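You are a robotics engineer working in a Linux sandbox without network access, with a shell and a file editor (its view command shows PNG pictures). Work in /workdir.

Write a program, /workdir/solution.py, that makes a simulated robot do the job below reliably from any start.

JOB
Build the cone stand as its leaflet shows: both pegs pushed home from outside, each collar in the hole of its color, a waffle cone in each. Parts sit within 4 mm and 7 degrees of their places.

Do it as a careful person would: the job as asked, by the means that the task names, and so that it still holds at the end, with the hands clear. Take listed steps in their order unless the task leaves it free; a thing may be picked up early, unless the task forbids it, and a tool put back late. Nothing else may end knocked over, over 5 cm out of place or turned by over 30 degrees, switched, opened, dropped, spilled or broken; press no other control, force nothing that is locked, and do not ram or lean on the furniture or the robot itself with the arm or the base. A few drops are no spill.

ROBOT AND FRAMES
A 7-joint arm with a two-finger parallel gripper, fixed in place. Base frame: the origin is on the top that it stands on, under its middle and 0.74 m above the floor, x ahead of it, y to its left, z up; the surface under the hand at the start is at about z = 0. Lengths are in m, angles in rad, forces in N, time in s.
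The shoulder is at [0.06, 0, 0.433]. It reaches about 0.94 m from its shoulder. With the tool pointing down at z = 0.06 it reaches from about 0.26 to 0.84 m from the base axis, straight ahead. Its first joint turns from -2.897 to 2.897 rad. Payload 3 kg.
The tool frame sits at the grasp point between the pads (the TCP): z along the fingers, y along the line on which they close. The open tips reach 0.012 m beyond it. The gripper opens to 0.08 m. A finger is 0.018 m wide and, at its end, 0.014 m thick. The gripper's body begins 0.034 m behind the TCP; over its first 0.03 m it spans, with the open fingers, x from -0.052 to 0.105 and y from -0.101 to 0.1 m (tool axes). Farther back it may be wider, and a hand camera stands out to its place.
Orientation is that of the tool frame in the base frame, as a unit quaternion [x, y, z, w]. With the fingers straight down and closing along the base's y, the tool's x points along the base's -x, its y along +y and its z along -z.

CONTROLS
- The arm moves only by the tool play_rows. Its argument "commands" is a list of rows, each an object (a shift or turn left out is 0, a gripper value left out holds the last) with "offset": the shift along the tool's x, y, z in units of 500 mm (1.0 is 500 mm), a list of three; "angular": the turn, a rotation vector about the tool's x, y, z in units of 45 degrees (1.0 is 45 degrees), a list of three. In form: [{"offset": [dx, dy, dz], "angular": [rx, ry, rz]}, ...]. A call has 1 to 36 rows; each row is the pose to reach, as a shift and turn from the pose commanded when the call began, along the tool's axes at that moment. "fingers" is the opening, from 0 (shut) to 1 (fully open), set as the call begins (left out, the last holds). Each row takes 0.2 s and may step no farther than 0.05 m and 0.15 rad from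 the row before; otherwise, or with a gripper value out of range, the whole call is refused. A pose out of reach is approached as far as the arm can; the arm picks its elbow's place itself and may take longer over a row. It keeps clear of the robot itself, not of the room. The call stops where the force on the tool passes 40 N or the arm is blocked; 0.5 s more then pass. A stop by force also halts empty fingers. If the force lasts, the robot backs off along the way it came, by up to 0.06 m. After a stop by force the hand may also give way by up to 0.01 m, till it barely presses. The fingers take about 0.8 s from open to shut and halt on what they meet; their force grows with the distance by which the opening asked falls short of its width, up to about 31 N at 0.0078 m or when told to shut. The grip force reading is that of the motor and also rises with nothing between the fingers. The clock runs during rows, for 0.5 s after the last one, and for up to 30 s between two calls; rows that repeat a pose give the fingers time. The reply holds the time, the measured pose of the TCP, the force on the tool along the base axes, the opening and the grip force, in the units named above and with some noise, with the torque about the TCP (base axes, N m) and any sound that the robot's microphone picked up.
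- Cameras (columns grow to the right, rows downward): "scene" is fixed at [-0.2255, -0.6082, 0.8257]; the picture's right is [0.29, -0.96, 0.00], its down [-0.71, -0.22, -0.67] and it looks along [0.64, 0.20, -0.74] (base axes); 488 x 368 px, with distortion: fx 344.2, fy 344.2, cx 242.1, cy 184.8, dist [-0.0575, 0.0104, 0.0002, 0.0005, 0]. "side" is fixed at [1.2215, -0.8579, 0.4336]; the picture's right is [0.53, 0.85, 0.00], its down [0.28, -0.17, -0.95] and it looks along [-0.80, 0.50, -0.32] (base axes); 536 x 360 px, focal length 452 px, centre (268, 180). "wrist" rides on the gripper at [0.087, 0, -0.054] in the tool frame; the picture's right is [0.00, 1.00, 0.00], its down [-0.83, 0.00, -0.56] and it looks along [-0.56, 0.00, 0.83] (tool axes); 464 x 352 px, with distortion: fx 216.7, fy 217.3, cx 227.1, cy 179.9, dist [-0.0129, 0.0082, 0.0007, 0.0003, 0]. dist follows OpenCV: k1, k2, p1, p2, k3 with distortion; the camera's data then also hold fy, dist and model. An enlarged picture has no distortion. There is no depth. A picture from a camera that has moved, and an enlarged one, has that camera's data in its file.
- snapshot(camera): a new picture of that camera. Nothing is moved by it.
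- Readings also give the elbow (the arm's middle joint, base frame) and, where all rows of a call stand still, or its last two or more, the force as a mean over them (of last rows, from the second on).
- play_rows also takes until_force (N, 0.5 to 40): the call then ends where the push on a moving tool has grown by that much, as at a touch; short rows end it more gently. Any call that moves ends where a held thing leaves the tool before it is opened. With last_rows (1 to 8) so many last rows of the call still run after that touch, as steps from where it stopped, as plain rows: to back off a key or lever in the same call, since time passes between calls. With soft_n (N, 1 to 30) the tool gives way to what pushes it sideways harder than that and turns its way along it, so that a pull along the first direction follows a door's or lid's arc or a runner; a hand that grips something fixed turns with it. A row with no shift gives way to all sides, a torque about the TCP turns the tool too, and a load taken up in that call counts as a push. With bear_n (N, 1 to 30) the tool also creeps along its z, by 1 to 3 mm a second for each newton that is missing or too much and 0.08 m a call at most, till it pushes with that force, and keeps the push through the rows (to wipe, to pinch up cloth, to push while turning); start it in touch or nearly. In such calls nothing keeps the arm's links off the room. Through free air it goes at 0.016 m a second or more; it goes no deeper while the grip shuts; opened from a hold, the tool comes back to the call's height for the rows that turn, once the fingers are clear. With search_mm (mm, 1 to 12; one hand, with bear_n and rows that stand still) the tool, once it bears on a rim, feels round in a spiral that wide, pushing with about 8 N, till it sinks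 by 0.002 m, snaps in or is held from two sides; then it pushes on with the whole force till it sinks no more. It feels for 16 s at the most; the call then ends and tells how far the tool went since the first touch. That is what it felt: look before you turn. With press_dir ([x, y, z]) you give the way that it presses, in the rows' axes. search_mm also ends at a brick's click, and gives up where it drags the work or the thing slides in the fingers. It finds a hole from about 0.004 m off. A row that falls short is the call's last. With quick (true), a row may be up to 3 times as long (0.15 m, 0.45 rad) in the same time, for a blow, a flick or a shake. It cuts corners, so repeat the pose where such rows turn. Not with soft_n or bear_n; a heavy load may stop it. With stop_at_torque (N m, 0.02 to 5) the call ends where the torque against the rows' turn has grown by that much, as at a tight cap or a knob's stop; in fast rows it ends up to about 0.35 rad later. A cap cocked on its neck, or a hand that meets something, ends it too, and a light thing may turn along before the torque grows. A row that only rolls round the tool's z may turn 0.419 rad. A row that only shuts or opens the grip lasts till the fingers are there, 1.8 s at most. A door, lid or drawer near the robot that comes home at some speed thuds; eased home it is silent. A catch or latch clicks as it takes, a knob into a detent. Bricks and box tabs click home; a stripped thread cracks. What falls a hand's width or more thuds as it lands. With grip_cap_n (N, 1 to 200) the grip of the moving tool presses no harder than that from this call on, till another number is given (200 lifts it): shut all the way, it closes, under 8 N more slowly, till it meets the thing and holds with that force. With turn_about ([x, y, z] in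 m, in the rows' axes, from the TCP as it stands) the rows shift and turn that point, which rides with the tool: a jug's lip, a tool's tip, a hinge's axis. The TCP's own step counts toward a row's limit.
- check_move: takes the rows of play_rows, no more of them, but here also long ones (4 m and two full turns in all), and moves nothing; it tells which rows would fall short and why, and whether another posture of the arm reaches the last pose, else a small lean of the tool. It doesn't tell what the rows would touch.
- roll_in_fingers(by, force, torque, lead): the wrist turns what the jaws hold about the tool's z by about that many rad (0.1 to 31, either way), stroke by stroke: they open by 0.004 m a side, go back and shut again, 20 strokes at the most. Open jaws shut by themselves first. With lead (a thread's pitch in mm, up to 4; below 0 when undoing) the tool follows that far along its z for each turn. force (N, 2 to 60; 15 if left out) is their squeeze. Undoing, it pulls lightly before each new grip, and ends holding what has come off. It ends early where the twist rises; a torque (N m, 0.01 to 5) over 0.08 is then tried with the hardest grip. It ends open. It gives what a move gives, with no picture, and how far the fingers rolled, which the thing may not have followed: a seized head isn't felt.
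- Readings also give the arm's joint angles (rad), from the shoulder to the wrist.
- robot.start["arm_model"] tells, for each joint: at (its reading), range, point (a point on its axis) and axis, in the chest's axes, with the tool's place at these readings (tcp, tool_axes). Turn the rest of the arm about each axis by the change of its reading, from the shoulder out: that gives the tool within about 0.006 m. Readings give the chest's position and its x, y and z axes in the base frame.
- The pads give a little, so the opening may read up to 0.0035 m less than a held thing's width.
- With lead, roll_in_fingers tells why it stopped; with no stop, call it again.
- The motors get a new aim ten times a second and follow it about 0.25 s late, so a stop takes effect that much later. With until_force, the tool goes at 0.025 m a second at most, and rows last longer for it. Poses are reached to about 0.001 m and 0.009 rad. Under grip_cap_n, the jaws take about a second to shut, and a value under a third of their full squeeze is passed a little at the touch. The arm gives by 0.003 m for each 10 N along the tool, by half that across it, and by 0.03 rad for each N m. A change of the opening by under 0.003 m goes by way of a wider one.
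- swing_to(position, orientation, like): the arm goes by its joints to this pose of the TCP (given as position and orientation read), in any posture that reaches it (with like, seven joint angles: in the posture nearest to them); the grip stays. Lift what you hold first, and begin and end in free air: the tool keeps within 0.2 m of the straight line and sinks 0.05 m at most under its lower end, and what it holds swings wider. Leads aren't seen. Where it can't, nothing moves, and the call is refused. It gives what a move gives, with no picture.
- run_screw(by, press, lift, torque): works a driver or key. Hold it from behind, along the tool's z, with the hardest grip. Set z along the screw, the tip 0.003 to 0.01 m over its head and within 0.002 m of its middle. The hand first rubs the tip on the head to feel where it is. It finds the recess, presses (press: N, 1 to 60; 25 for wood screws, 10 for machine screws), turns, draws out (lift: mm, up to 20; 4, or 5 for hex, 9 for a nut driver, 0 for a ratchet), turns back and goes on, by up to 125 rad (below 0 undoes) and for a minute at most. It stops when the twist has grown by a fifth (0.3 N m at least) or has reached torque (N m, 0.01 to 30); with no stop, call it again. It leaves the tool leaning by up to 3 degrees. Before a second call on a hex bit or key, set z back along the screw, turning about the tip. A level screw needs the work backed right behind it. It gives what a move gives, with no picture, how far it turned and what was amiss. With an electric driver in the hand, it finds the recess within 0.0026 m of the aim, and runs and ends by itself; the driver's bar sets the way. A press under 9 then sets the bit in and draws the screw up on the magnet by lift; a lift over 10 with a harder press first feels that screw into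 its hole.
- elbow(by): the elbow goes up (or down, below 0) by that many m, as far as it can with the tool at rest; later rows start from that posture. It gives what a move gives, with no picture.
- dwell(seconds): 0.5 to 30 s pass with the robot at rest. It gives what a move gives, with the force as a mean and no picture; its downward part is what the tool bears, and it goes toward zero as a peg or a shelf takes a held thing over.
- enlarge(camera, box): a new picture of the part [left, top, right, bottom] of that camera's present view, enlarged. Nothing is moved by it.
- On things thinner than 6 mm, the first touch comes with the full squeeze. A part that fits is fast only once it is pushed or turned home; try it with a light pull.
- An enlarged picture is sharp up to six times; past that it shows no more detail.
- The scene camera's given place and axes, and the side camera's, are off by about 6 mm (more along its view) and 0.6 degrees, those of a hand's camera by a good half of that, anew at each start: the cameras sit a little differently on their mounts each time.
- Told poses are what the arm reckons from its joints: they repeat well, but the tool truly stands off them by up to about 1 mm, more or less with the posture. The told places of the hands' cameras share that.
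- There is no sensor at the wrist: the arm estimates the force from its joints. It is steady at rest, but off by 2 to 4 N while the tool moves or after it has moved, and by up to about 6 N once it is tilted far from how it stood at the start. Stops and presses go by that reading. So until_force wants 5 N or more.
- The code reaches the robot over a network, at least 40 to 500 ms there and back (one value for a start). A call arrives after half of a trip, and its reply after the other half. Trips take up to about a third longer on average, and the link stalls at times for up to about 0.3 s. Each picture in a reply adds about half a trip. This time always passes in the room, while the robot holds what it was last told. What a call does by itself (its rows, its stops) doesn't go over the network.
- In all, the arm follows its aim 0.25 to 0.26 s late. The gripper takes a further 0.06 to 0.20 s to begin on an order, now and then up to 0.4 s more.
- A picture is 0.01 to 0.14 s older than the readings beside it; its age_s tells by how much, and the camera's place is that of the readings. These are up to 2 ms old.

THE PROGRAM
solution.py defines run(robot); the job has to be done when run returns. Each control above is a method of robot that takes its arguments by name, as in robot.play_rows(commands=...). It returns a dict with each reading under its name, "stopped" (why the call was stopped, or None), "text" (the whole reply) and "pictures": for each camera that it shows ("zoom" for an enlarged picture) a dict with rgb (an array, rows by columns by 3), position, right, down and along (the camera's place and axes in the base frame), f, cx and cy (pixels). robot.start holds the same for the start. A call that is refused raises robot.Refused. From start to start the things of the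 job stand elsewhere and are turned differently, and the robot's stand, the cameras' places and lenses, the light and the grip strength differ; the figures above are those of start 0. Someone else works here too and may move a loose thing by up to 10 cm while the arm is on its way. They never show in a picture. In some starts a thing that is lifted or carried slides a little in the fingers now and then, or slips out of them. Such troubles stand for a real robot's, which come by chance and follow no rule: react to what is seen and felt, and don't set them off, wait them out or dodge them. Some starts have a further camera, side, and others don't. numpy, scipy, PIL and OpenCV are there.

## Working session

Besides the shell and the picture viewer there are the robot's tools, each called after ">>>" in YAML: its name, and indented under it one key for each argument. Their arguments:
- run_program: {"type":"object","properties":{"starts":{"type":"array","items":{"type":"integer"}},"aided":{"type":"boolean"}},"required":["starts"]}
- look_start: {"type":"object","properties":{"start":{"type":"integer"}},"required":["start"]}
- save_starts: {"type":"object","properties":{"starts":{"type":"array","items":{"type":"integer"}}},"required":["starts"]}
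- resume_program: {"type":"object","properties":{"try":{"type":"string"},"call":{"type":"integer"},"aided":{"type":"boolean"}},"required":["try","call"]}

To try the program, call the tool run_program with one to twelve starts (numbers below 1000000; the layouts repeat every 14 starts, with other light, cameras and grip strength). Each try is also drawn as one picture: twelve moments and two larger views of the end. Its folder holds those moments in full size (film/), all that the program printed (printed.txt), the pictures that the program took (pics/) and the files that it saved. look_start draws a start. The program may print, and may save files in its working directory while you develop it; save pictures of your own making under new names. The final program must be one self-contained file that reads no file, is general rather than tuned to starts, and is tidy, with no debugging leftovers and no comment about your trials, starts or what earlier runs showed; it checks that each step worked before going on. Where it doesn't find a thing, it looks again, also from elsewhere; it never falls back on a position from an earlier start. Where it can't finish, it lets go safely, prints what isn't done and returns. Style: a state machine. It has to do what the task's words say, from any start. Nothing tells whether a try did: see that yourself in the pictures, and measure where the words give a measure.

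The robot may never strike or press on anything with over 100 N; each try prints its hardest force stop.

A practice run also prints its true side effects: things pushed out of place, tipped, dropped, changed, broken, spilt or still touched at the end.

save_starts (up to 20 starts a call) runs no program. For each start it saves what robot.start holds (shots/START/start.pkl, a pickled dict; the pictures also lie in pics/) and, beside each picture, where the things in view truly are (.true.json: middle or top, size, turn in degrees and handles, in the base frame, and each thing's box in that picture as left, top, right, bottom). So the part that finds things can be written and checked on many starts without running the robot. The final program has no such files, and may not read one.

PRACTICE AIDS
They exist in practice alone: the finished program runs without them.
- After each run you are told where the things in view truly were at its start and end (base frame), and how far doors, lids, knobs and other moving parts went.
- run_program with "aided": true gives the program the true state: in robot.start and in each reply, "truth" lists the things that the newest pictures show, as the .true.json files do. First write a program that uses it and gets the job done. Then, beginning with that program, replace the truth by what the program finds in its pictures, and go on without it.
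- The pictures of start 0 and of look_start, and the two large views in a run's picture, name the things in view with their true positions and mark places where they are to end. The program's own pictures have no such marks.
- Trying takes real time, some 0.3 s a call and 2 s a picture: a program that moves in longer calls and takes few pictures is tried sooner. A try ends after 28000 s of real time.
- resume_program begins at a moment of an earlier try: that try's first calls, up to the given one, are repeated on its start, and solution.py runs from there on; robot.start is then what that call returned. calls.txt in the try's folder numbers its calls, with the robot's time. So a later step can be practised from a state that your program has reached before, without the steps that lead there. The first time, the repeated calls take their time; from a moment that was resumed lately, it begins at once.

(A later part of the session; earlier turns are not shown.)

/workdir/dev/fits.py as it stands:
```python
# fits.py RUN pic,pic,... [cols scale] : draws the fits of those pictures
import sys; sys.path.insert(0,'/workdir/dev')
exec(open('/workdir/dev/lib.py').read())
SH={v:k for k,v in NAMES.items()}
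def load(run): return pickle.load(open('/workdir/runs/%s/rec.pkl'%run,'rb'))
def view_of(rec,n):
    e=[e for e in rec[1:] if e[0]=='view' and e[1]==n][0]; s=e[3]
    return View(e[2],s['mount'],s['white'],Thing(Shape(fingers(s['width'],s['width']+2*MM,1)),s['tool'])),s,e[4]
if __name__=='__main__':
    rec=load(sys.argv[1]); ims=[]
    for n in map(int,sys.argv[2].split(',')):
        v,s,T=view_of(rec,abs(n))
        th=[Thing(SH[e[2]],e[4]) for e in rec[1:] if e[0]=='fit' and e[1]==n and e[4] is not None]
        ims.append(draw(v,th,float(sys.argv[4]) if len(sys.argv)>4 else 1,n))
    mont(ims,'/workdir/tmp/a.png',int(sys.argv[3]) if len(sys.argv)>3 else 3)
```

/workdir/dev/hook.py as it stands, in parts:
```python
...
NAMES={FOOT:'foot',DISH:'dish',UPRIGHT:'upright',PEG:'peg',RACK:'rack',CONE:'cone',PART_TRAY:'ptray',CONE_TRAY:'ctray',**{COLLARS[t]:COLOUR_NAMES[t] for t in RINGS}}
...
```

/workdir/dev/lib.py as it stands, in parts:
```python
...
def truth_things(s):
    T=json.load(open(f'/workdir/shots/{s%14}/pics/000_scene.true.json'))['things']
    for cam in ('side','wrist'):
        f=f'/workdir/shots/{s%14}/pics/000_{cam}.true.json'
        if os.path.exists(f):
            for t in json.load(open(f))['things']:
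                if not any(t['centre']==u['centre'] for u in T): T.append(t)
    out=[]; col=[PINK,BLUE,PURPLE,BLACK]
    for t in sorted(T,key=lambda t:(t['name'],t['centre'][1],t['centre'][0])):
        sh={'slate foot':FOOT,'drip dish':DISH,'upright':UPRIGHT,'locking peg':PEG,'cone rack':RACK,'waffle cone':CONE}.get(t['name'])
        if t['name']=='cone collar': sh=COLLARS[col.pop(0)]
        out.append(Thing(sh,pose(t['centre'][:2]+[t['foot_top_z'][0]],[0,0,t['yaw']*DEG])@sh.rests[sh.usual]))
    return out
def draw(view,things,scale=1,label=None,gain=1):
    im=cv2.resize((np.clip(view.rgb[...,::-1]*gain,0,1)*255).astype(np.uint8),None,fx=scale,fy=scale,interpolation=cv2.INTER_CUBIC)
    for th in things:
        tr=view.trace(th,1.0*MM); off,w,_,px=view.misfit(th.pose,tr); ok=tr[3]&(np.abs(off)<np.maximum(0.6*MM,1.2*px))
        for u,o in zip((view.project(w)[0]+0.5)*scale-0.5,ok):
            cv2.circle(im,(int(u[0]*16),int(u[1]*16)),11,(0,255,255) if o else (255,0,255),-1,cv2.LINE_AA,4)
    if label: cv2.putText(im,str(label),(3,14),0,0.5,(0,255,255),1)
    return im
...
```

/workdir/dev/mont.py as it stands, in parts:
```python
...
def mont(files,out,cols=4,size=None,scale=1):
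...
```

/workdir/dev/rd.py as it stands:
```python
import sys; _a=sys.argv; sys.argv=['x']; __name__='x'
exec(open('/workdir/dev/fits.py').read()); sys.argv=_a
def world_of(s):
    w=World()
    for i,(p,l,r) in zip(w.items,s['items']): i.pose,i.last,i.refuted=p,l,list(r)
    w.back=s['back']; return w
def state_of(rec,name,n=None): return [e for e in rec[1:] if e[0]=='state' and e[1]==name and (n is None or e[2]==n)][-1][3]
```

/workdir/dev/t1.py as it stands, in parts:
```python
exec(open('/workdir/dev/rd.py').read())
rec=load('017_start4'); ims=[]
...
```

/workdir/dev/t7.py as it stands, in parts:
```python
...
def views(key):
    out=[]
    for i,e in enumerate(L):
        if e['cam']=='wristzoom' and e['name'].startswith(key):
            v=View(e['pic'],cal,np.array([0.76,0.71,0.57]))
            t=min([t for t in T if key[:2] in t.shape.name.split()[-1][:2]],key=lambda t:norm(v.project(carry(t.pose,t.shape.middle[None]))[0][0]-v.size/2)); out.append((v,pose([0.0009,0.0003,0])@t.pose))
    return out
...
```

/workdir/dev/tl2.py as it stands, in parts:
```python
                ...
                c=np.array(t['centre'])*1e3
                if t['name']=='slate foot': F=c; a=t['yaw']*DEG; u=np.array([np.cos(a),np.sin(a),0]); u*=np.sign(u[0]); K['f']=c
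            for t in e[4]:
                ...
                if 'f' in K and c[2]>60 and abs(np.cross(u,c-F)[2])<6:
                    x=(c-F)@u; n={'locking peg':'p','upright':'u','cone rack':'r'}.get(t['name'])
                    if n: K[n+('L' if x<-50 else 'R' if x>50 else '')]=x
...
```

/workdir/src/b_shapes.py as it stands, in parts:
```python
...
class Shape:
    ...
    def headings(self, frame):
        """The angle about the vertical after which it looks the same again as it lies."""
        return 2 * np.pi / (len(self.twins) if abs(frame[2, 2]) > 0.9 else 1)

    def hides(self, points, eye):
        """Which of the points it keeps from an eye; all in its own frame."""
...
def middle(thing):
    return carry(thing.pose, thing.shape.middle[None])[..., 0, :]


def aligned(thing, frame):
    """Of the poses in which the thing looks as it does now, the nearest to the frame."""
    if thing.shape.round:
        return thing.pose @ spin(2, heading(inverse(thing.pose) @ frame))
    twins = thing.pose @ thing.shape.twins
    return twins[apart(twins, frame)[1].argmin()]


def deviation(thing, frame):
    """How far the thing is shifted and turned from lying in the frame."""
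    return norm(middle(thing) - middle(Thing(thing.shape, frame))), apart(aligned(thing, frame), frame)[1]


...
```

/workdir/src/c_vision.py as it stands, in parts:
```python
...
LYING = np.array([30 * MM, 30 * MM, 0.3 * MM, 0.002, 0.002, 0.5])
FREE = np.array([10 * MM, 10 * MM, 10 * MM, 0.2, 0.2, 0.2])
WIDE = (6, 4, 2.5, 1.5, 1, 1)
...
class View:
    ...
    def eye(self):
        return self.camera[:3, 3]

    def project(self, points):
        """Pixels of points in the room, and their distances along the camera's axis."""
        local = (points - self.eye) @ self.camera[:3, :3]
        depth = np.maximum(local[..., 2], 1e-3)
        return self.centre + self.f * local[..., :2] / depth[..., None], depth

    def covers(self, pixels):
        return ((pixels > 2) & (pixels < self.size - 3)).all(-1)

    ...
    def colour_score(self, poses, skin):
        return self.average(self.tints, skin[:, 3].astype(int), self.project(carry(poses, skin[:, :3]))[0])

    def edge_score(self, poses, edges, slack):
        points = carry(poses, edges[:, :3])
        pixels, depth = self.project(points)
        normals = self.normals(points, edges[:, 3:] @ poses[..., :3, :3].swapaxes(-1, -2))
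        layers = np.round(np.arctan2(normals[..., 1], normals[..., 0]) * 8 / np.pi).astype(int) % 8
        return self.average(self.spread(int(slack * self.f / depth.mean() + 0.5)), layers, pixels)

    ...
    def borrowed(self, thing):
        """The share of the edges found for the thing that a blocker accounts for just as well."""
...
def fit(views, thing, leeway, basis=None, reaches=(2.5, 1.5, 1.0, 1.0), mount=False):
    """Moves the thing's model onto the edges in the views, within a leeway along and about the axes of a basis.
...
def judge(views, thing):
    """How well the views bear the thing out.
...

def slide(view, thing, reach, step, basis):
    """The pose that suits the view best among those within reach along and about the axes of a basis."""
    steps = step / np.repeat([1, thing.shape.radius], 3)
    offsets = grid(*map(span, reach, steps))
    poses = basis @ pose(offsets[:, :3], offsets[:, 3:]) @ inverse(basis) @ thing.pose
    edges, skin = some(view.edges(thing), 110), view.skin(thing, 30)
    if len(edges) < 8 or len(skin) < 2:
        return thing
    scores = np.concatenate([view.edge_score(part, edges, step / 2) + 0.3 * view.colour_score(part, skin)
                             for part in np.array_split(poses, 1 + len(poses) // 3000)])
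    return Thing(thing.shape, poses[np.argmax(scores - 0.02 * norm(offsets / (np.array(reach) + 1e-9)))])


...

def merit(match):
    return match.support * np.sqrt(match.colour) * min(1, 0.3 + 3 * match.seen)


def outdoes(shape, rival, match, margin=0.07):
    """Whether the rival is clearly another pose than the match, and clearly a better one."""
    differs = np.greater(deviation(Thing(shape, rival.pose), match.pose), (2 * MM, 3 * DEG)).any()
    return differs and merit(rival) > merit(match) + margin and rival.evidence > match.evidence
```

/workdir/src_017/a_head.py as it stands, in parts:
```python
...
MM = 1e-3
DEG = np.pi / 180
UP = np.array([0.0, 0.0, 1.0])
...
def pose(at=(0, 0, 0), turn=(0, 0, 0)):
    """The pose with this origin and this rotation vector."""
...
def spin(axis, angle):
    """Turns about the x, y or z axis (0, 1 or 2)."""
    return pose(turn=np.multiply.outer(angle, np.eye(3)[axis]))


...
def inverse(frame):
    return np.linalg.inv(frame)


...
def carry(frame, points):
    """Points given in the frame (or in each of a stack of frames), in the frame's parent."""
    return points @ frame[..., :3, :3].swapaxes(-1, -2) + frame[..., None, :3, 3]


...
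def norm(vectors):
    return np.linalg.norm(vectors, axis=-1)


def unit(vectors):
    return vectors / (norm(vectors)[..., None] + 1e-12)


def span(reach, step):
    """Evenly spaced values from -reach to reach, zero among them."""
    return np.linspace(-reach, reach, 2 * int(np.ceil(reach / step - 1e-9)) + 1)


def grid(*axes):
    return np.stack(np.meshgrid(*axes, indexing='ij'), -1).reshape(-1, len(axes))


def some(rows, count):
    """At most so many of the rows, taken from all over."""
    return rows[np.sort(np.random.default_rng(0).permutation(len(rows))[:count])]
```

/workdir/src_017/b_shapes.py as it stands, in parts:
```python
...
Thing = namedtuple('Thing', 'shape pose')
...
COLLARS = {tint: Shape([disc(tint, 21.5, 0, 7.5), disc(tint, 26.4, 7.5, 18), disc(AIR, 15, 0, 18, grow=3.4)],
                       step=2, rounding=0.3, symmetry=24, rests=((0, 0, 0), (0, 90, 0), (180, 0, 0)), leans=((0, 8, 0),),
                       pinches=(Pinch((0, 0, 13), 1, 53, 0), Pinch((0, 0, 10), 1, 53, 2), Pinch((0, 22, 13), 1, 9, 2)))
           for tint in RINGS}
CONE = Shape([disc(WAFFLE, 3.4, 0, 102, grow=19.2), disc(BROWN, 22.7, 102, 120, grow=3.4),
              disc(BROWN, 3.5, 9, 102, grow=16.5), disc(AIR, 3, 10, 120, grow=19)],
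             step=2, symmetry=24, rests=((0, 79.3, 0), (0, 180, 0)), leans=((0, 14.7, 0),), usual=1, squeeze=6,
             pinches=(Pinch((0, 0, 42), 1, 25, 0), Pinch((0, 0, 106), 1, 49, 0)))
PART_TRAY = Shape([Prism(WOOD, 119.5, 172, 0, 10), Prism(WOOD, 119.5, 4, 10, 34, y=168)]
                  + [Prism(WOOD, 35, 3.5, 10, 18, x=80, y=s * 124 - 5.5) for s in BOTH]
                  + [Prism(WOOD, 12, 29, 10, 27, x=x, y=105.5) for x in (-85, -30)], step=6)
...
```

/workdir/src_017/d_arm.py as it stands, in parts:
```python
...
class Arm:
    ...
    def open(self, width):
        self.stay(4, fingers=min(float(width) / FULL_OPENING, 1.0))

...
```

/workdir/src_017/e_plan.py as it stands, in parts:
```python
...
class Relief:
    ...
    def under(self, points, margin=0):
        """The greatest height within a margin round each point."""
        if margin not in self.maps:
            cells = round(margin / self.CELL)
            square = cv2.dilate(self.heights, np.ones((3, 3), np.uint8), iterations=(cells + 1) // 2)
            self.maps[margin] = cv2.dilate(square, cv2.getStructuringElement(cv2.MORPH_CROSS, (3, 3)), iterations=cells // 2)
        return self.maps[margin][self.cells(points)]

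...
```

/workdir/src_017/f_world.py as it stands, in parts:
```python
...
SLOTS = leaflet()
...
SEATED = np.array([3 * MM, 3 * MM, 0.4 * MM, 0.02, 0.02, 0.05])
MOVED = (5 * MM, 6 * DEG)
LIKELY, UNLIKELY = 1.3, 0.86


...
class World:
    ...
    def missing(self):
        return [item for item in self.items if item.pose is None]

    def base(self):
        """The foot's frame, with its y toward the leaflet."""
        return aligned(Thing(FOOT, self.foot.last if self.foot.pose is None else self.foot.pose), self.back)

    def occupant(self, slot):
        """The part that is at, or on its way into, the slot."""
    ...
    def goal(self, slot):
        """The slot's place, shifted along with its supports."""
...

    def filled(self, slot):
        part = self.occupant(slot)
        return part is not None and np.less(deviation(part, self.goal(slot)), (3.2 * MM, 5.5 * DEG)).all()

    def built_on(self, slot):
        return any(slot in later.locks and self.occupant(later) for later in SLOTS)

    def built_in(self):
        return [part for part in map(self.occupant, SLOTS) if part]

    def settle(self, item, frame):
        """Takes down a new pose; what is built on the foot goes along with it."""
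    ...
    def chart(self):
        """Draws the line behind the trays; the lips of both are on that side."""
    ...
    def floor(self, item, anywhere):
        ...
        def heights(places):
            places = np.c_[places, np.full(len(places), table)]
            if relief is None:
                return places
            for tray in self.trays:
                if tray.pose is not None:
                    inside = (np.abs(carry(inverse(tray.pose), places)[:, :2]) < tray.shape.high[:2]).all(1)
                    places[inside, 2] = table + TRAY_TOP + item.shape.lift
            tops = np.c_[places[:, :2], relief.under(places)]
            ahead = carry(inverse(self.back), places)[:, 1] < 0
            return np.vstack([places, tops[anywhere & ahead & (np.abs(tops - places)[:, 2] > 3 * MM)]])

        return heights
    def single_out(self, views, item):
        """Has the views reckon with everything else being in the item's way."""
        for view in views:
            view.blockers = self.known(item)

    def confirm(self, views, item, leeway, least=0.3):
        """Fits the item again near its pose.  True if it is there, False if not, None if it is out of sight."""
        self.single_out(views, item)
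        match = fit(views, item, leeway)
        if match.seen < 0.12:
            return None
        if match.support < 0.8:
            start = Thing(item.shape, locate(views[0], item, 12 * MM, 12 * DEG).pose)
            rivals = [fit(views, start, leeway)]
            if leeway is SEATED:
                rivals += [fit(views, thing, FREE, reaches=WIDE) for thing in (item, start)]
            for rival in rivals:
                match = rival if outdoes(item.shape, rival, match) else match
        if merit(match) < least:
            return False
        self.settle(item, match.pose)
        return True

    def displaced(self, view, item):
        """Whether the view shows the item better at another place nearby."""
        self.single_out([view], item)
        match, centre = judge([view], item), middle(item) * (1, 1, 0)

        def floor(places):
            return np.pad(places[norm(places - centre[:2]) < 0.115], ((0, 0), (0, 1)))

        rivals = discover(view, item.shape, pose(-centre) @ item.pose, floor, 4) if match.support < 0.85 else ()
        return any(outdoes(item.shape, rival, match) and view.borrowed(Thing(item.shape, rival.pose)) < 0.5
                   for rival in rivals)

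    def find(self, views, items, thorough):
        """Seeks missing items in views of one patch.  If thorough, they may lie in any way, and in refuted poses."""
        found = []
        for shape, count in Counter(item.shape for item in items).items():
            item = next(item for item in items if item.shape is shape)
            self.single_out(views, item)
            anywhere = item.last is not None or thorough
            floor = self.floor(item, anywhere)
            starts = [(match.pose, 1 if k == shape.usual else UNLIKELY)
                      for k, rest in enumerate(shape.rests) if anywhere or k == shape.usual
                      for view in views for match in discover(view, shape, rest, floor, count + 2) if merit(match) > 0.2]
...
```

View /workdir/tmp/a.png

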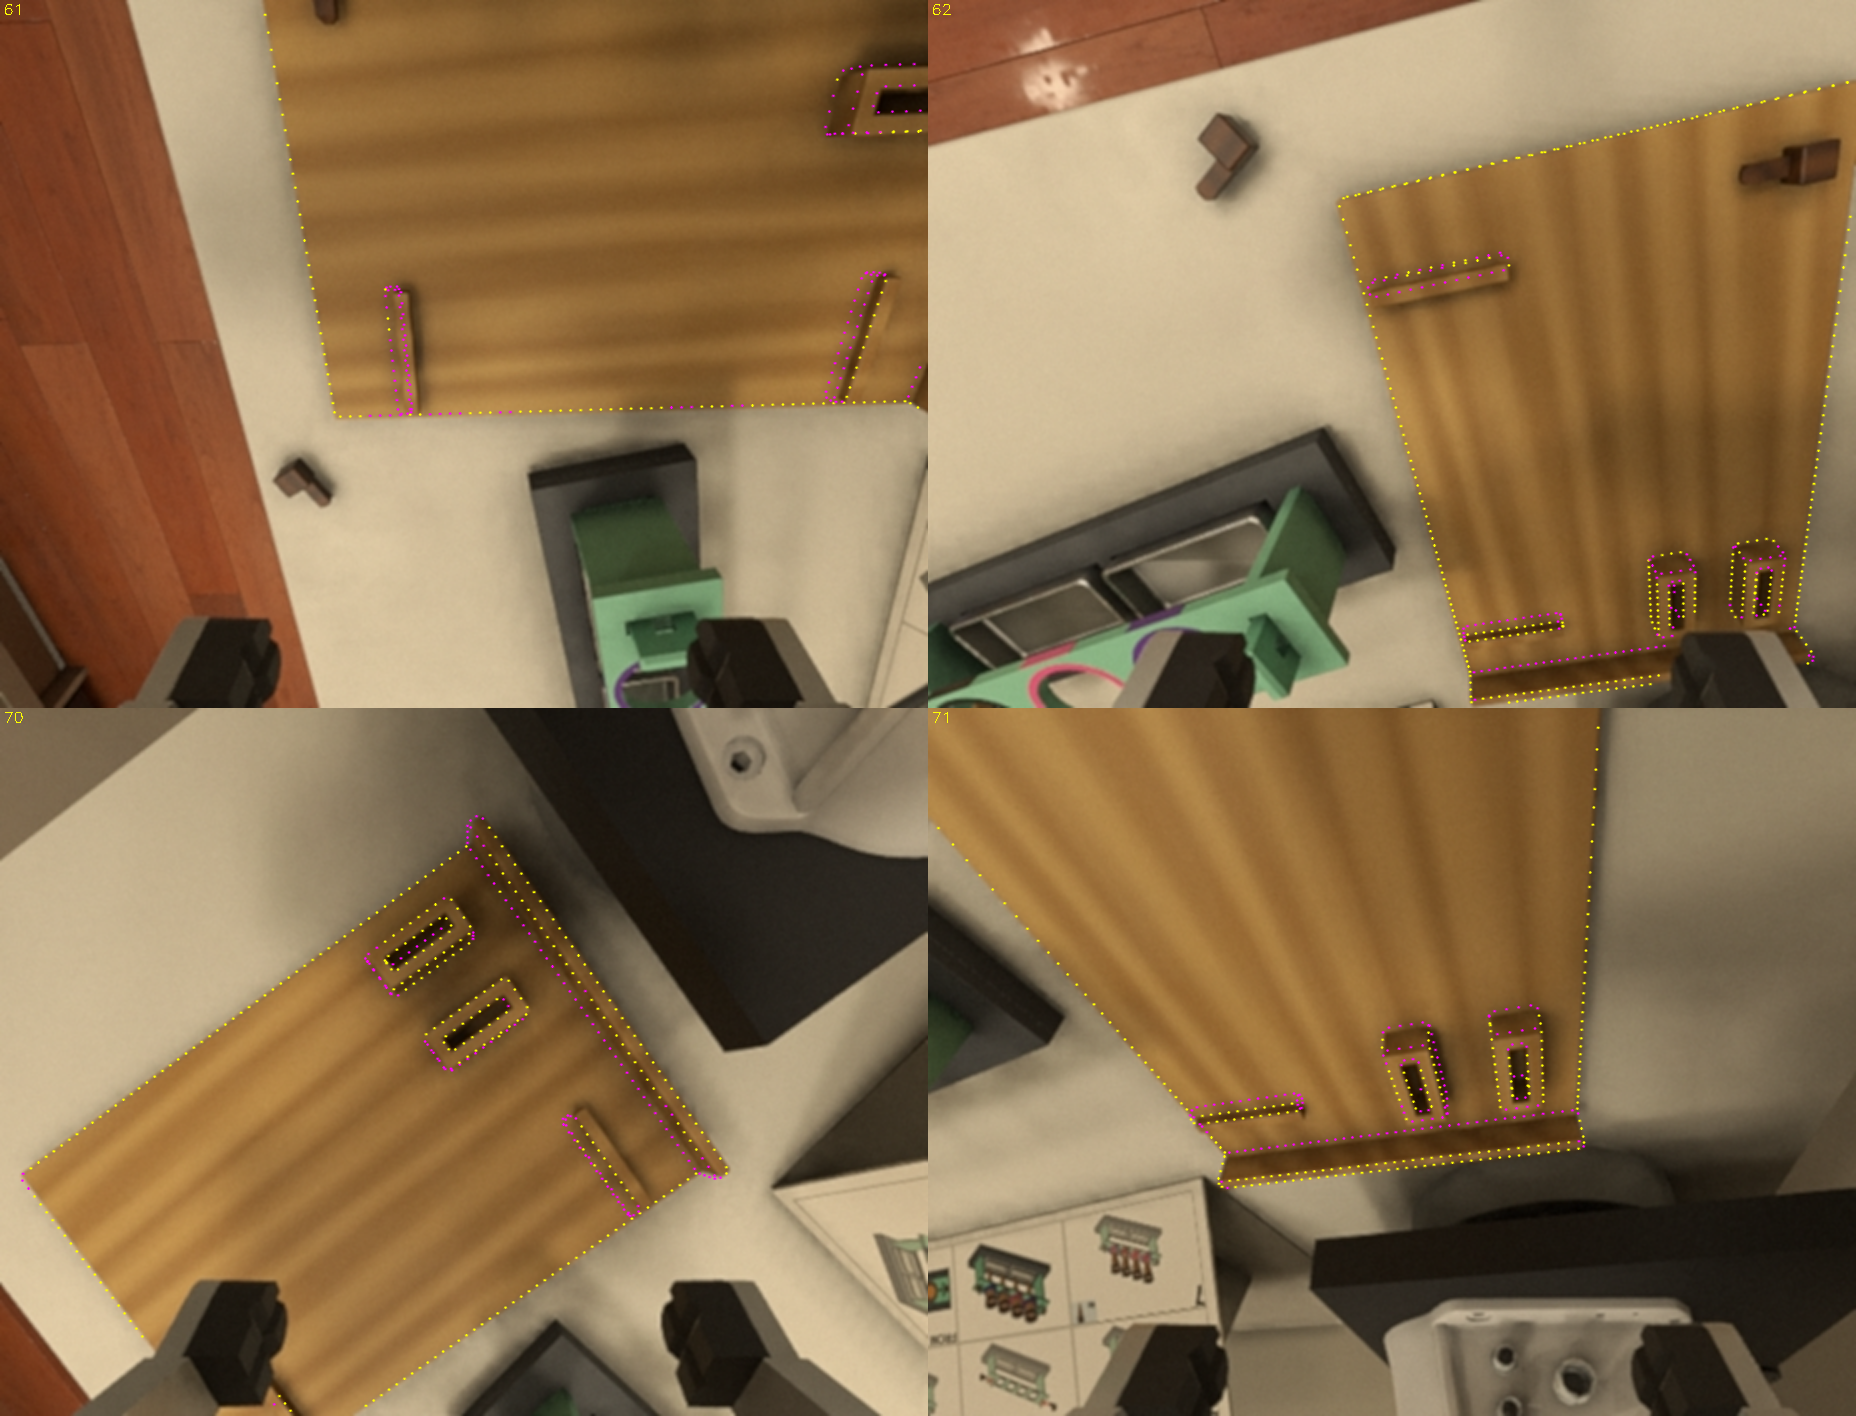

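```bash
cd /workdir && python3 - <<'E'
p='src/c_vision.py'; s=open(p).read()
a=s.index('def slide(view'); b=s.index('def merit(match)')
s=s[:a]+'''def slide(views, thing, reach, step, basis):
    """The pose that suits the views best among those within reach along and about the axes of a basis."""
    offsets = grid(*map(span, reach, step / np.repeat([1, thing.shape.radius], 3)))
    poses = basis @ pose(offsets[:, :3], offsets[:, 3:]) @ inverse(basis) @ thing.pose
    scores = -0.02 * norm(offsets / (np.array(reach) + 1e-9))
    for view in views:
        edges, skin = some(view.edges(thing), 110), view.skin(thing, 30)
        if len(edges) >= 8 and len(skin) >= 2:
            scores += np.concatenate([view.edge_score(part, edges, step / 2) + 0.3 * view.colour_score(part, skin)
                                      for part in np.array_split(poses, 1 + len(poses) // 3000)])
    return Thing(thing.shape, poses[scores.argmax()])


def narrow_down(views, thing, reach, basis):
    """Seeks the thing coarsely, then finely, within reach along and about the axes of a basis."""
    reach = np.array(reach, float)
    for step in (max(3 * MM, reach[:3].max() / 7), 1.5 * MM):
        thing = slide(views, thing, reach, step, basis)
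        reach = np.minimum(reach, step * np.repeat([1, 1.5 / thing.shape.radius], 3))
    return thing


def locate(views, thing, reach, turn):
    """Fits a thing that lies within reach and turn of where it is thought to lie."""
    turn *= thing.shape.headings(thing.pose) > 1
    return fit(views, narrow_down(views, thing, (reach, reach, 0, 0, 0, turn), pose(middle(thing))), LYING)


def guesses(views, shape, rest, places, step, count):
    """The poses, lying in this rest at one of the places, whose colours and edges suit the views best."""
    above = carry(inverse(rest), 2 * UP[None])[0]
    skin = some(shape.skin, 600)
    if len(np.unique(skin[:, 3])) > 1:
        skin = skin[~shape.hides(skin[:, :3], above)]
    tints, counts = np.unique(skin[:, 3], return_counts=True)
    skin = np.vstack([some(skin[skin[:, 3] == tint], int(np.ceil(30 * number / len(skin))))
                      for tint, number in zip(tints, counts)])
    hull = cv2.convexHull(carry(rest, shape.points)[:, :2].astype(np.float32))[:, 0]
    border = some(np.concatenate(np.linspace(hull, np.roll(hull, 1, 0), 6)), 24)
    border = np.c_[border * (1 + 2 * step / np.abs(hull).max(0)), np.zeros(len(border))]
    border = np.c_[carry(inverse(rest), border), np.full(len(border), tints[counts.argmax()])]
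    edges = some(shape.edges(above), 80)

    def colours(poses):
        return sum(view.colour_score(poses, skin) - 0.5 * view.colour_score(poses, border) for view in views)

    period = shape.headings(rest)
    turns = spin(2, np.arange(0, period, min(0.3, 1.5 * step / shape.radius)) if period > 1 else [0.0]) @ rest
    places = pose(places)
    scores = np.concatenate([colours(places @ turn) for turn in turns])
    best = np.argsort(-scores)[:8000]
    poses = places[best % len(places)] @ turns[best // len(places)]
    scores = scores[best] + 2 * sum(view.edge_score(poses, edges, 0.6 * step) for view in views)
    middles, found = middle(Thing(shape, poses)), []
    while len(found) < count and scores.max() > 0:
        found.append(poses[scores.argmax()])
        alike = (poses[:, :3, :3] * found[-1][:3, :3]).sum((1, 2)) > 0
        scores[(norm(middles - middles[scores.argmax()]) < 20 * MM) & (alike | (len(shape.twins) > 1))] = 0
    return found


def discover(views, shape, rest, floor, count):
    """Fits the shape, lying in this rest, at its likeliest places in the views; floor gives places their heights."""
    step = np.clip(shape.radius / 10, 4 * MM, 12 * MM)
    places = floor(views[0].eye[:2] + grid(span(0.7, step), span(0.7, step)))
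    places = places[np.any([view.covers(view.project(places)[0]) for view in views], 0)]
    return [locate(views, Thing(shape, guess), 1.5 * step, min(0.3, 1.5 * step / shape.radius))
            for guess in (guesses(views, shape, rest, places, step, count) if len(places) else ())]


'''+s[b:]
open(p,'w').write(s)

p='src/f_world.py'; s=open(p).read()
s=s.replace("""    def filled(self, slot):
        part = self.occupant(slot)
        return part is not None and np.less(deviation(part, self.goal(slot)), (3.2 * MM, 5.5 * DEG)).all()
""","""    def filled(self, slot):
        part = self.occupant(slot)
        return part is not None and np.less(deviation(part, self.goal(slot)), (3.2 * MM, 5.5 * DEG)).all()

    def stands_out(self, slot):
        \"\"\"How far the slot's part is short of home.\"\"\"
        off = middle(self.occupant(slot)) - middle(Thing(slot.shape, self.goal(slot)))
        return off @ self.base()[:3, :3] @ unit(slot.entry)
""")
s=s.replace("""            tops = np.c_[places[:, :2], relief.under(places)]
            ahead = carry(inverse(self.back), places)[:, 1] < 0
            return np.vstack([places, tops[anywhere & ahead & (np.abs(tops - places)[:, 2] > 3 * MM)]])
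""","""            ahead = -carry(inverse(self.back), places)[:, 1]
            tops = np.c_[places[:, :2], relief.under(places)]
            tops = tops[anywhere & (ahead > 0) & (np.abs(tops - places)[:, 2] > 3 * MM)]
            return np.vstack([places[(ahead > -0.08) & (ahead < TABLE_DEPTH)], tops])
""")
a=s.index('    def confirm(self'); 
s=s[:a]+'''    def confirm(self, views, item, leeway, least=0.3):
        """Fits the item again near its pose.  True if it is there, False if not, None if it is out of sight.

        A part of the stand is first tried in its very place, and in two views also askew.
        """
        self.single_out(views, item)
        slot = next((slot for slot in SLOTS if leeway is SEATED and self.occupant(slot) is item), None)
        start = item
        if slot and self.filled(slot):
            start = Thing(item.shape, aligned(Thing(item.shape, self.goal(slot)), item.pose))
        match = fit(views, start, leeway)
        if match.seen < 0.12:
            return None
        rivals = []
        if match.support < 0.8:
            rivals.append(fit(views, Thing(item.shape, locate(views, start, 12 * MM, 12 * DEG).pose), leeway))
        if slot and len(views) > 1 and match.support < 0.9:
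            way = self.base()[:3, :3] @ unit(slot.entry)
            rivals += [fit(views, Thing(item.shape, pose(out * MM * way) @ start.pose), FREE, reaches=WIDE)
                       for out in (0, 5, 11)]
        for rival in rivals:
            match = rival if outdoes(item.shape, rival, match) else match
        if merit(match) < least:
            return False
        self.settle(item, match.pose)
        return True

    def displaced(self, view, item):
        """Whether the view shows the item better at another place nearby."""
        self.single_out([view], item)
        match, centre = judge([view], item), middle(item) * (1, 1, 0)

        def floor(places):
            return np.pad(places[norm(places - centre[:2]) < 0.115], ((0, 0), (0, 1)))

        rivals = discover([view], item.shape, pose(-centre) @ item.pose, floor, 4) if match.support < 0.85 else ()
        return any(outdoes(item.shape, rival, match) and view.borrowed(Thing(item.shape, rival.pose)) < 0.5
                   for rival in rivals)

    def sightings(self, views, item, count, anywhere):
        """Matches for the item in the views, each with the odds on such a pose."""
        shape, floor = item.shape, self.floor(item, anywhere)
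        self.single_out(views, item)
        usual = USUAL if item.last is None or item not in self.parts else 1.1
        found = [(match, usual if k == shape.usual else 1) for k, rest in enumerate(shape.rests)
                 if anywhere or k == shape.usual for match in discover(views, shape, rest, floor, count + 3)]
        if item.last is not None:
            found += [(fit(views, Thing(shape, self.goal(slot)), SEATED), IN_PLACE) for slot in SLOTS
                      if slot.shape is shape and deviation(Thing(shape, item.last), self.goal(slot))[0] < 30 * MM]
        for match, odds in found:
            if anywhere and item in self.parts and 0.15 < match.support < 0.8:
                leaning = fit(views, Thing(shape, match.pose), FREE, reaches=WIDE)
                match, odds = (leaning, 1) if outdoes(shape, leaning, match) else (match, odds)
            yield match, odds

    def find(self, views, items, thorough, bar):
        """Seeks missing items in views of one patch, and takes down those whose merit passes the bar.

        If thorough, they may lie in any way, and in refuted poses.  Gives the lesser sightings, the best first.
        """
        found, hints = [], []
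        for shape, count in Counter(item.shape for item in items).items():
            item = next(item for item in items if item.shape is shape)
            found += [(odds ** 2 * match.evidence * np.sqrt(match.colour), odds, Thing(shape, match.pose))
                      for match, odds in self.sightings(views, item, count, item.last is not None or thorough)
                      if merit(match) > 0.2]
        for _, odds, thing in sorted(found, key=lambda entry: -entry[0]):
            item = next((item for item in items if item.shape is thing.shape and item.pose is None), None)
            if not item or not thorough and any(np.less(deviation(thing, wrong), MOVED).all()
                                                for wrong in item.refuted[:-1]):
                continue
            self.single_out(views, item)
            if np.mean([view.borrowed(thing) for view in views]) < 0.5:
                merits = [odds * merit(judge([view], thing)) for view in views]
                if min(merits) > 0.75 * bar and np.mean(merits) > bar:
                    self.settle(item, thing.pose)
                elif max(merits) > 0.6 * bar and all(norm(middle(thing) - middle(hint)) > 30 * MM for hint in hints):
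                    hints.append(thing)
        return hints

'''
s=s.replace("LIKELY, UNLIKELY = 1.3, 0.86\n","USUAL, IN_PLACE = 1.3, 1.7  # the odds on a part lying as it is laid out, and on its being where it was put\nTABLE_DEPTH = 0.42          # before the line behind the trays\n")
open(p,'w').write(s)
E
cat > dev/f2.py <<'E'
# replay all find() calls of runs on stored view pairs
exec(open('/workdir/dev/rd.py').read())
TN={'slate foot':'foot','drip dish':'dish','upright':'upright','locking peg':'peg','cone rack':'rack','waffle cone':'cone','cone collar':'collar'}
def terr(th,T,s):
    n='collar' if th.shape in COLLARS.values() else NAMES[th.shape]
    return min([norm(middle(th)-s['drift']-t['centre']) for t in T or () if TN.get(t['name'])==n] or [0.999])*1e3
def pairs(rec):
    cur=None
    for e in rec[1:]:
        if e[0]=='state':
            if cur and len(cur[1])==2: yield cur
            cur=(e[3],[]) if e[1]=='search' else None
        elif e[0]=='view' and cur: cur[1].append(e[1])
if len(sys.argv)>1 and sys.argv[1][0]=='0':
  for run in sys.argv[1:]:
    rec=load(run)
    for st,pics in pairs(rec):
        w=world_of(st)
        if w.back is None and all(t.pose is not None for t in w.trays): w.chart()
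        V=[view_of(rec,n) for n in pics]; views=[v[0] for v in V]; T=(V[0][2] or [])+(V[1][2] or []); s=V[0][1]
        items=w.trays if w.back is None else w.missing(); items=[i for i in items if i.pose is None]
        if w.back is not None and all(i.last is None for i in items) and len(items)>7: items=[i for i in items if i.shape in (CONE,*COLLARS.values())]
        t=time.time(); hints=w.find(views,items,False,0.47)
        out=[]
        for i in items:
            if i.pose is None: out.append(NAMES[i.shape]+':MISS'); continue
            w.single_out(views,i); out.append('%s:%.2f/%.0f'%(NAMES[i.shape][:4],np.mean([merit(judge([v],i)) for v in views]),terr(i,T,s) if i in w.parts else 0))
        hs=[]
        for h in hints[:4]:
            it=[i for i in items if i.shape is h.shape and i.pose is None]
            if it: w.single_out(views,it[0]); hs.append('%s:%s/%.0f'%(NAMES[h.shape],np.array([merit(judge([v],h)) for v in views]),terr(h,T,s)))
        print(run[2:],pics,'%.0fs'%(time.time()-t),' '.join(out),'HINTS' if hs else '',' '.join(hs),flush=True)
E
(python3 dev/f2.py 017_start4 017_start2 016_start0 016_start3 > tmp/o1.txt 2>&1 &  python3 dev/f2.py 017_start5 017_start6 016_start1 016_start7 > tmp/o2.txt 2>&1; wait); cat tmp/o1.txt tmp/o2.txt | cut -c1-260
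```

```text
Still running in the background as job /tmp/bash_jobs.1000/53b952e643cd (pid 5887).
```

```bash
cd /workdir && cat tmp/o1.txt tmp/o2.txt | cut -c1-230
```

```text
7_start4 [6, 7] 30s ptra:0.41/0 ctray:MISS HINTS ctray:[0.23 0.3 ]/999
7_start4 [8, 9] 10s ctra:0.65/0  
7_start4 [14, 15] 10s purp:0.77/1 pink:0.72/1 blac:0.65/1 blue:0.75/1 cone:0.79/1 cone:0.72/1 cone:0.75/1 cone:0.66/1  
7_start4 [16, 17] 24s dish:0.73/1 dish:0.60/1 upri:0.65/1 upri:0.64/1 rack:0.63/1 peg:0.52/1 peg:0.47/1  
7_start4 [32, 33] 25s dish:0.50/2  
7_start4 [61, 62] 54s peg:0.53/1  
7_start4 [70, 71] 40s peg:MISS HINTS peg:[0.17 0.33]/239
7_start2 [6, 7] 17s ptray:MISS ctra:0.71/0  
7_start2 [8, 9] 6s ptray:MISS HINTS ptray:[0.27 0.39]/999
7_start2 [14, 15] 8s purp:0.79/2 pink:0.71/2 blac:0.68/2 blue:0.77/2 cone:0.81/2 cone:0.79/2 cone:0.72/2 cone:0.79/1  
7_start2 [16, 17] 21s dish:0.79/2 dish:0.57/2 upri:0.66/2 upri:0.56/2 rack:0.70/2 peg:0.61/2 peg:0.54/1  
7_start2 [27, 28] 22s dish:0.57/1  
7_start2 [81, 82] 14s blac:0.55/1  
6_start0 [6, 7] 11s ptra:0.43/0 ctray:MISS HINTS ctray:[0.18 0.24]/999
6_start0 [8, 9] 5s ctra:0.67/0  
6_start0 [14, 15] 6s purp:0.79/1 pink:0.73/1 blac:0.65/1 blue:0.81/1 cone:0.79/1 cone:0.74/1 cone:0.70/1 cone:0.77/1  
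6_start0 [16, 17] 16s dish:0.79/1 dish:0.40/2 upri:0.64/1 upri:0.55/1 rack:0.54/1 peg:0.52/1 peg:0.50/2  
6_start0 [91, 92] 8s cone:MISS  
6_start0 [95, 96] 8s cone:MISS  
6_start0 [97, 98] 8s cone:MISS HINTS cone:[0.38 0.41]/11
6_start0 [99, 100] 8s cone:MISS  
6_start0 [101, 102] 8s cone:MISS  
6_start0 [103, 104] 7s cone:MISS  
6_start0 [107, 108] 8s cone:MISS  
6_start0 [109, 110] 12s cone:MISS HINTS cone:[0.37 0.39]/12 cone:[0.12 0.43]/75
6_start0 [111, 112] 12s cone:MISS  
6_start0 [113, 114] 13s cone:MISS  
6_start0 [115, 116] 10s cone:MISS  
6_start0 [119, 120] 9s cone:MISS  
6_start0 [121, 122] 8s cone:MISS HINTS cone:[0.18 0.31]/70
6_start0 [123, 124] 8s cone:MISS  
6_start0 [125, 126] 7s cone:MISS  
6_start0 [127, 128] 6s cone:MISS  
6_start0 [131, 132] 7s cone:MISS  
6_start0 [133, 134] 8s cone:MISS HINTS cone:[0.39 0.4 ]/11 cone:[0.15 0.31]/71
6_start0 [135, 136] 8s cone:MISS  
6_start0 [137, 138] 8s cone:MISS  
6_start0 [139, 140] 7s cone:MISS  
6_start0 [143, 144] 7s cone:MISS  
6_start0 [145, 146] 8s cone:MISS HINTS cone:[0.19 0.34]/71
6_start0 [147, 148] 8s cone:MISS HINTS cone:[0.28 0.25]/51
6_start0 [149, 150] 8s cone:MISS  
6_start0 [151, 152] 7s cone:MISS  
6_start0 [155, 156] 7s cone:MISS  
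6_start0 [157, 158] 8s cone:MISS HINTS cone:[0.39 0.38]/12 cone:[0.18 0.36]/68
6_start0 [159, 160] 7s cone:MISS  
6_start0 [161, 162] 7s cone:MISS  
6_start0 [163, 164] 7s cone:MISS  
6_start0 [167, 168] 7s cone:MISS  
6_start0 [169, 170] 8s cone:MISS HINTS cone:[0.18 0.34]/69
6_start0 [171, 172] 8s cone:MISS  
6_start0 [173, 174] 8s cone:MISS  
6_start0 [175, 176] 7s cone:MISS  
6_start0 [179, 180] 7s cone:MISS  
6_start0 [181, 182] 8s cone:MISS HINTS cone:[0.39 0.41]/11 cone:[0.12 0.33]/69
6_start0 [183, 184] 8s cone:MISS  
6_start0 [185, 186] 8s cone:MISS  
6_start0 [187, 188] 9s cone:MISS  
6_start0 [191, 192] 11s cone:MISS  
6_start0 [193, 194] 7s cone:MISS HINTS cone:[0.39 0.35]/13
6_start0 [195, 196] 7s cone:MISS  
6_start0 [197, 198] 7s cone:MISS  
6_start0 [199, 200] 6s cone:MISS  
6_start0 [203, 204] 6s cone:MISS  
6_start0 [205, 206] 7s cone:MISS HINTS cone:[0.4 0.4]/11 cone:[0.19 0.33]/68
6_start0 [207, 208] 6s cone:MISS HINTS cone:[0.3  0.21]/38
6_start0 [209, 210] 7s cone:MISS  
7_start5 [6, 7] 22s ptray:MISS ctra:0.73/0  
7_start5 [8, 9] 14s ptra:0.39/0  
7_start5 [14, 15] 10s purp:0.80/1 pink:0.75/1 blac:0.71/1 blue:0.81/0 cone:0.82/0 cone:0.77/1 cone:0.75/1 cone:0.79/0  
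7_start5 [16, 17] 21s dish:0.80/0 dish:0.60/0 upri:0.70/1 upri:0.50/1 rack:0.60/1 peg:0.57/1 peg:0.52/1  
7_start5 [50, 51] 41s peg:0.53/1  
7_start5 [105, 106] 11s cone:0.70/1  
7_start6 [6, 7] 22s ptray:MISS ctra:0.71/0  
7_start6 [8, 9] 8s ptray:MISS HINTS ptray:[0.26 0.37]/999
7_start6 [14, 15] 10s purp:0.78/1 pink:0.73/1 blac:0.66/1 blue:0.81/1 cone:0.82/1 cone:0.74/1 cone:0.73/1 cone:0.77/1  
7_start6 [16, 17] 23s dish:0.66/2 dish:0.55/1 upri:0.62/1 upri:0.57/1 rack:0.59/1 peg:0.54/1 peg:0.56/2  
6_start1 [6, 7] 13s ptray:MISS ctra:0.70/0  
6_start1 [8, 9] 8s ptra:0.40/0  
6_start1 [14, 15] 8s purp:0.80/0 pink:0.72/1 blac:0.71/0 blue:0.82/0 cone:0.77/0 cone:0.82/0 cone:0.75/0 cone:0.80/0  
6_start1 [16, 17] 22s dish:0.81/1 dish:0.61/1 upri:0.65/1 upri:0.54/1 rack:0.56/0 peg:0.57/1 peg:0.56/0  
6_start1 [51, 52] 41s peg:0.56/1  
6_start7 [6, 7] 14s ptra:0.37/0 ctray:MISS  
6_start7 [8, 9] 5s ctra:0.74/0  
6_start7 [14, 15] 6s purp:0.78/1 pink:0.74/2 blac:0.67/1 blue:0.80/1 cone:0.80/1 cone:0.71/0 cone:0.70/1 cone:0.76/2  
6_start7 [16, 17] 17s dish:0.74/3 dish:0.65/1 upri:0.59/2 upri:0.48/3 rack:0.63/1 peg:0.47/2 peg:0.52/1  
6_start7 [129, 130] 7s cone:0.47/1  
6_start7 [131, 132] 9s cone:MISS  
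6_start7 [133, 134] 8s cone:MISS  
6_start7 [135, 136] 9s cone:0.40/2  
6_start7 [137, 138] 8s cone:0.43/0  
6_start7 [139, 140] 11s cone:MISS  
6_start7 [141, 142] 14s cone:0.48/2  
6_start7 [143, 144] 13s cone:0.41/1  
6_start7 [145, 146] 11s cone:0.49/1  
6_start7 [147, 148] 10s cone:MISS HINTS cone:[0.56 0.  ]/2 cone:[0.32 0.39]/348
6_start7 [149, 150] 13s cone:0.48/3  
6_start7 [153, 154] 27s peg:MISS HINTS peg:[0.26 0.45]/15
6_start7 [155, 156] 44s peg:MISS  
6_start7 [170, 171] 26s peg:MISS HINTS peg:[0.27 0.37]/298 peg:[0.17 0.38]/357
```

```bash
cd /workdir && cat > dev/t1.py <<'E'
exec(open('/workdir/dev/rd.py').read())
ims=[]
rec=load('017_start2')
w=world_of(state_of(rec,'choose'))
for n in (8,9,16):
    v,s,T=view_of(rec,n); m=fit([v],w.trays[0],LYING); print(m[1:]); ims.append(draw(v,[Thing(PART_TRAY,m.pose)],1.4,n))
rec=load('016_start0')
for n in (97,98,109):
    v,s,T=view_of(rec,n); ims.append(draw(v,[],1.4,n)); print([(t['centre'],t['tilt']) for t in T if 'waffle' in t['name']])
mont(ims,'/workdir/tmp/a.png',3)
E
python3 dev/t1.py; tail -n 12 tmp/o1.txt | cut -c1-200
```

```text
(np.float64(0.445), np.float32(0.3989432), 0.6934731934731935, np.float64(0.618))
(np.float64(0.5530434782608695), np.float32(0.5069876), 0.6643356643356644, np.float64(1.1520000000000001))
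(np.float64(0.5916824196597353), np.float32(0.47667164), 0.6107226107226107, np.float64(1.245))
[([0.798, -0.467, 0.07], 0), ([0.798, -0.383, 0.07], 0), ([0.492, -0.445, 0.014], 101), ([0.798, -0.215, 0.07], 0)]
[([0.798, -0.467, 0.07], 0), ([0.798, -0.383, 0.07], 0), ([0.492, -0.445, 0.014], 101), ([0.798, -0.215, 0.07], 0)]
[([0.798, -0.467, 0.07], 0), ([0.798, -0.383, 0.07], 0), ([0.492, -0.445, 0.014], 101), ([0.798, -0.215, 0.07], 0)]
6_start0 [191, 192] 11s cone:MISS  
6_start0 [193, 194] 7s cone:MISS HINTS cone:[0.39 0.35]/13
6_start0 [195, 196] 7s cone:MISS  
6_start0 [197, 198] 7s cone:MISS  
6_start0 [199, 200] 6s cone:MISS  
6_start0 [203, 204] 6s cone:MISS  
6_start0 [205, 206] 7s cone:MISS HINTS cone:[0.4 0.4]/11 cone:[0.19 0.33]/68
6_start0 [207, 208] 6s cone:MISS HINTS cone:[0.3  0.21]/38
6_start0 [209, 210] 7s cone:MISS  
6_start0 [211, 212] 6s cone:MISS  
6_start3 [6, 7] 10s ptray:MISS ctra:0.38/0 HINTS ptray:[0.16 0.24]/999
6_start3 [8, 9] 5s ctra:0.68/0  
```

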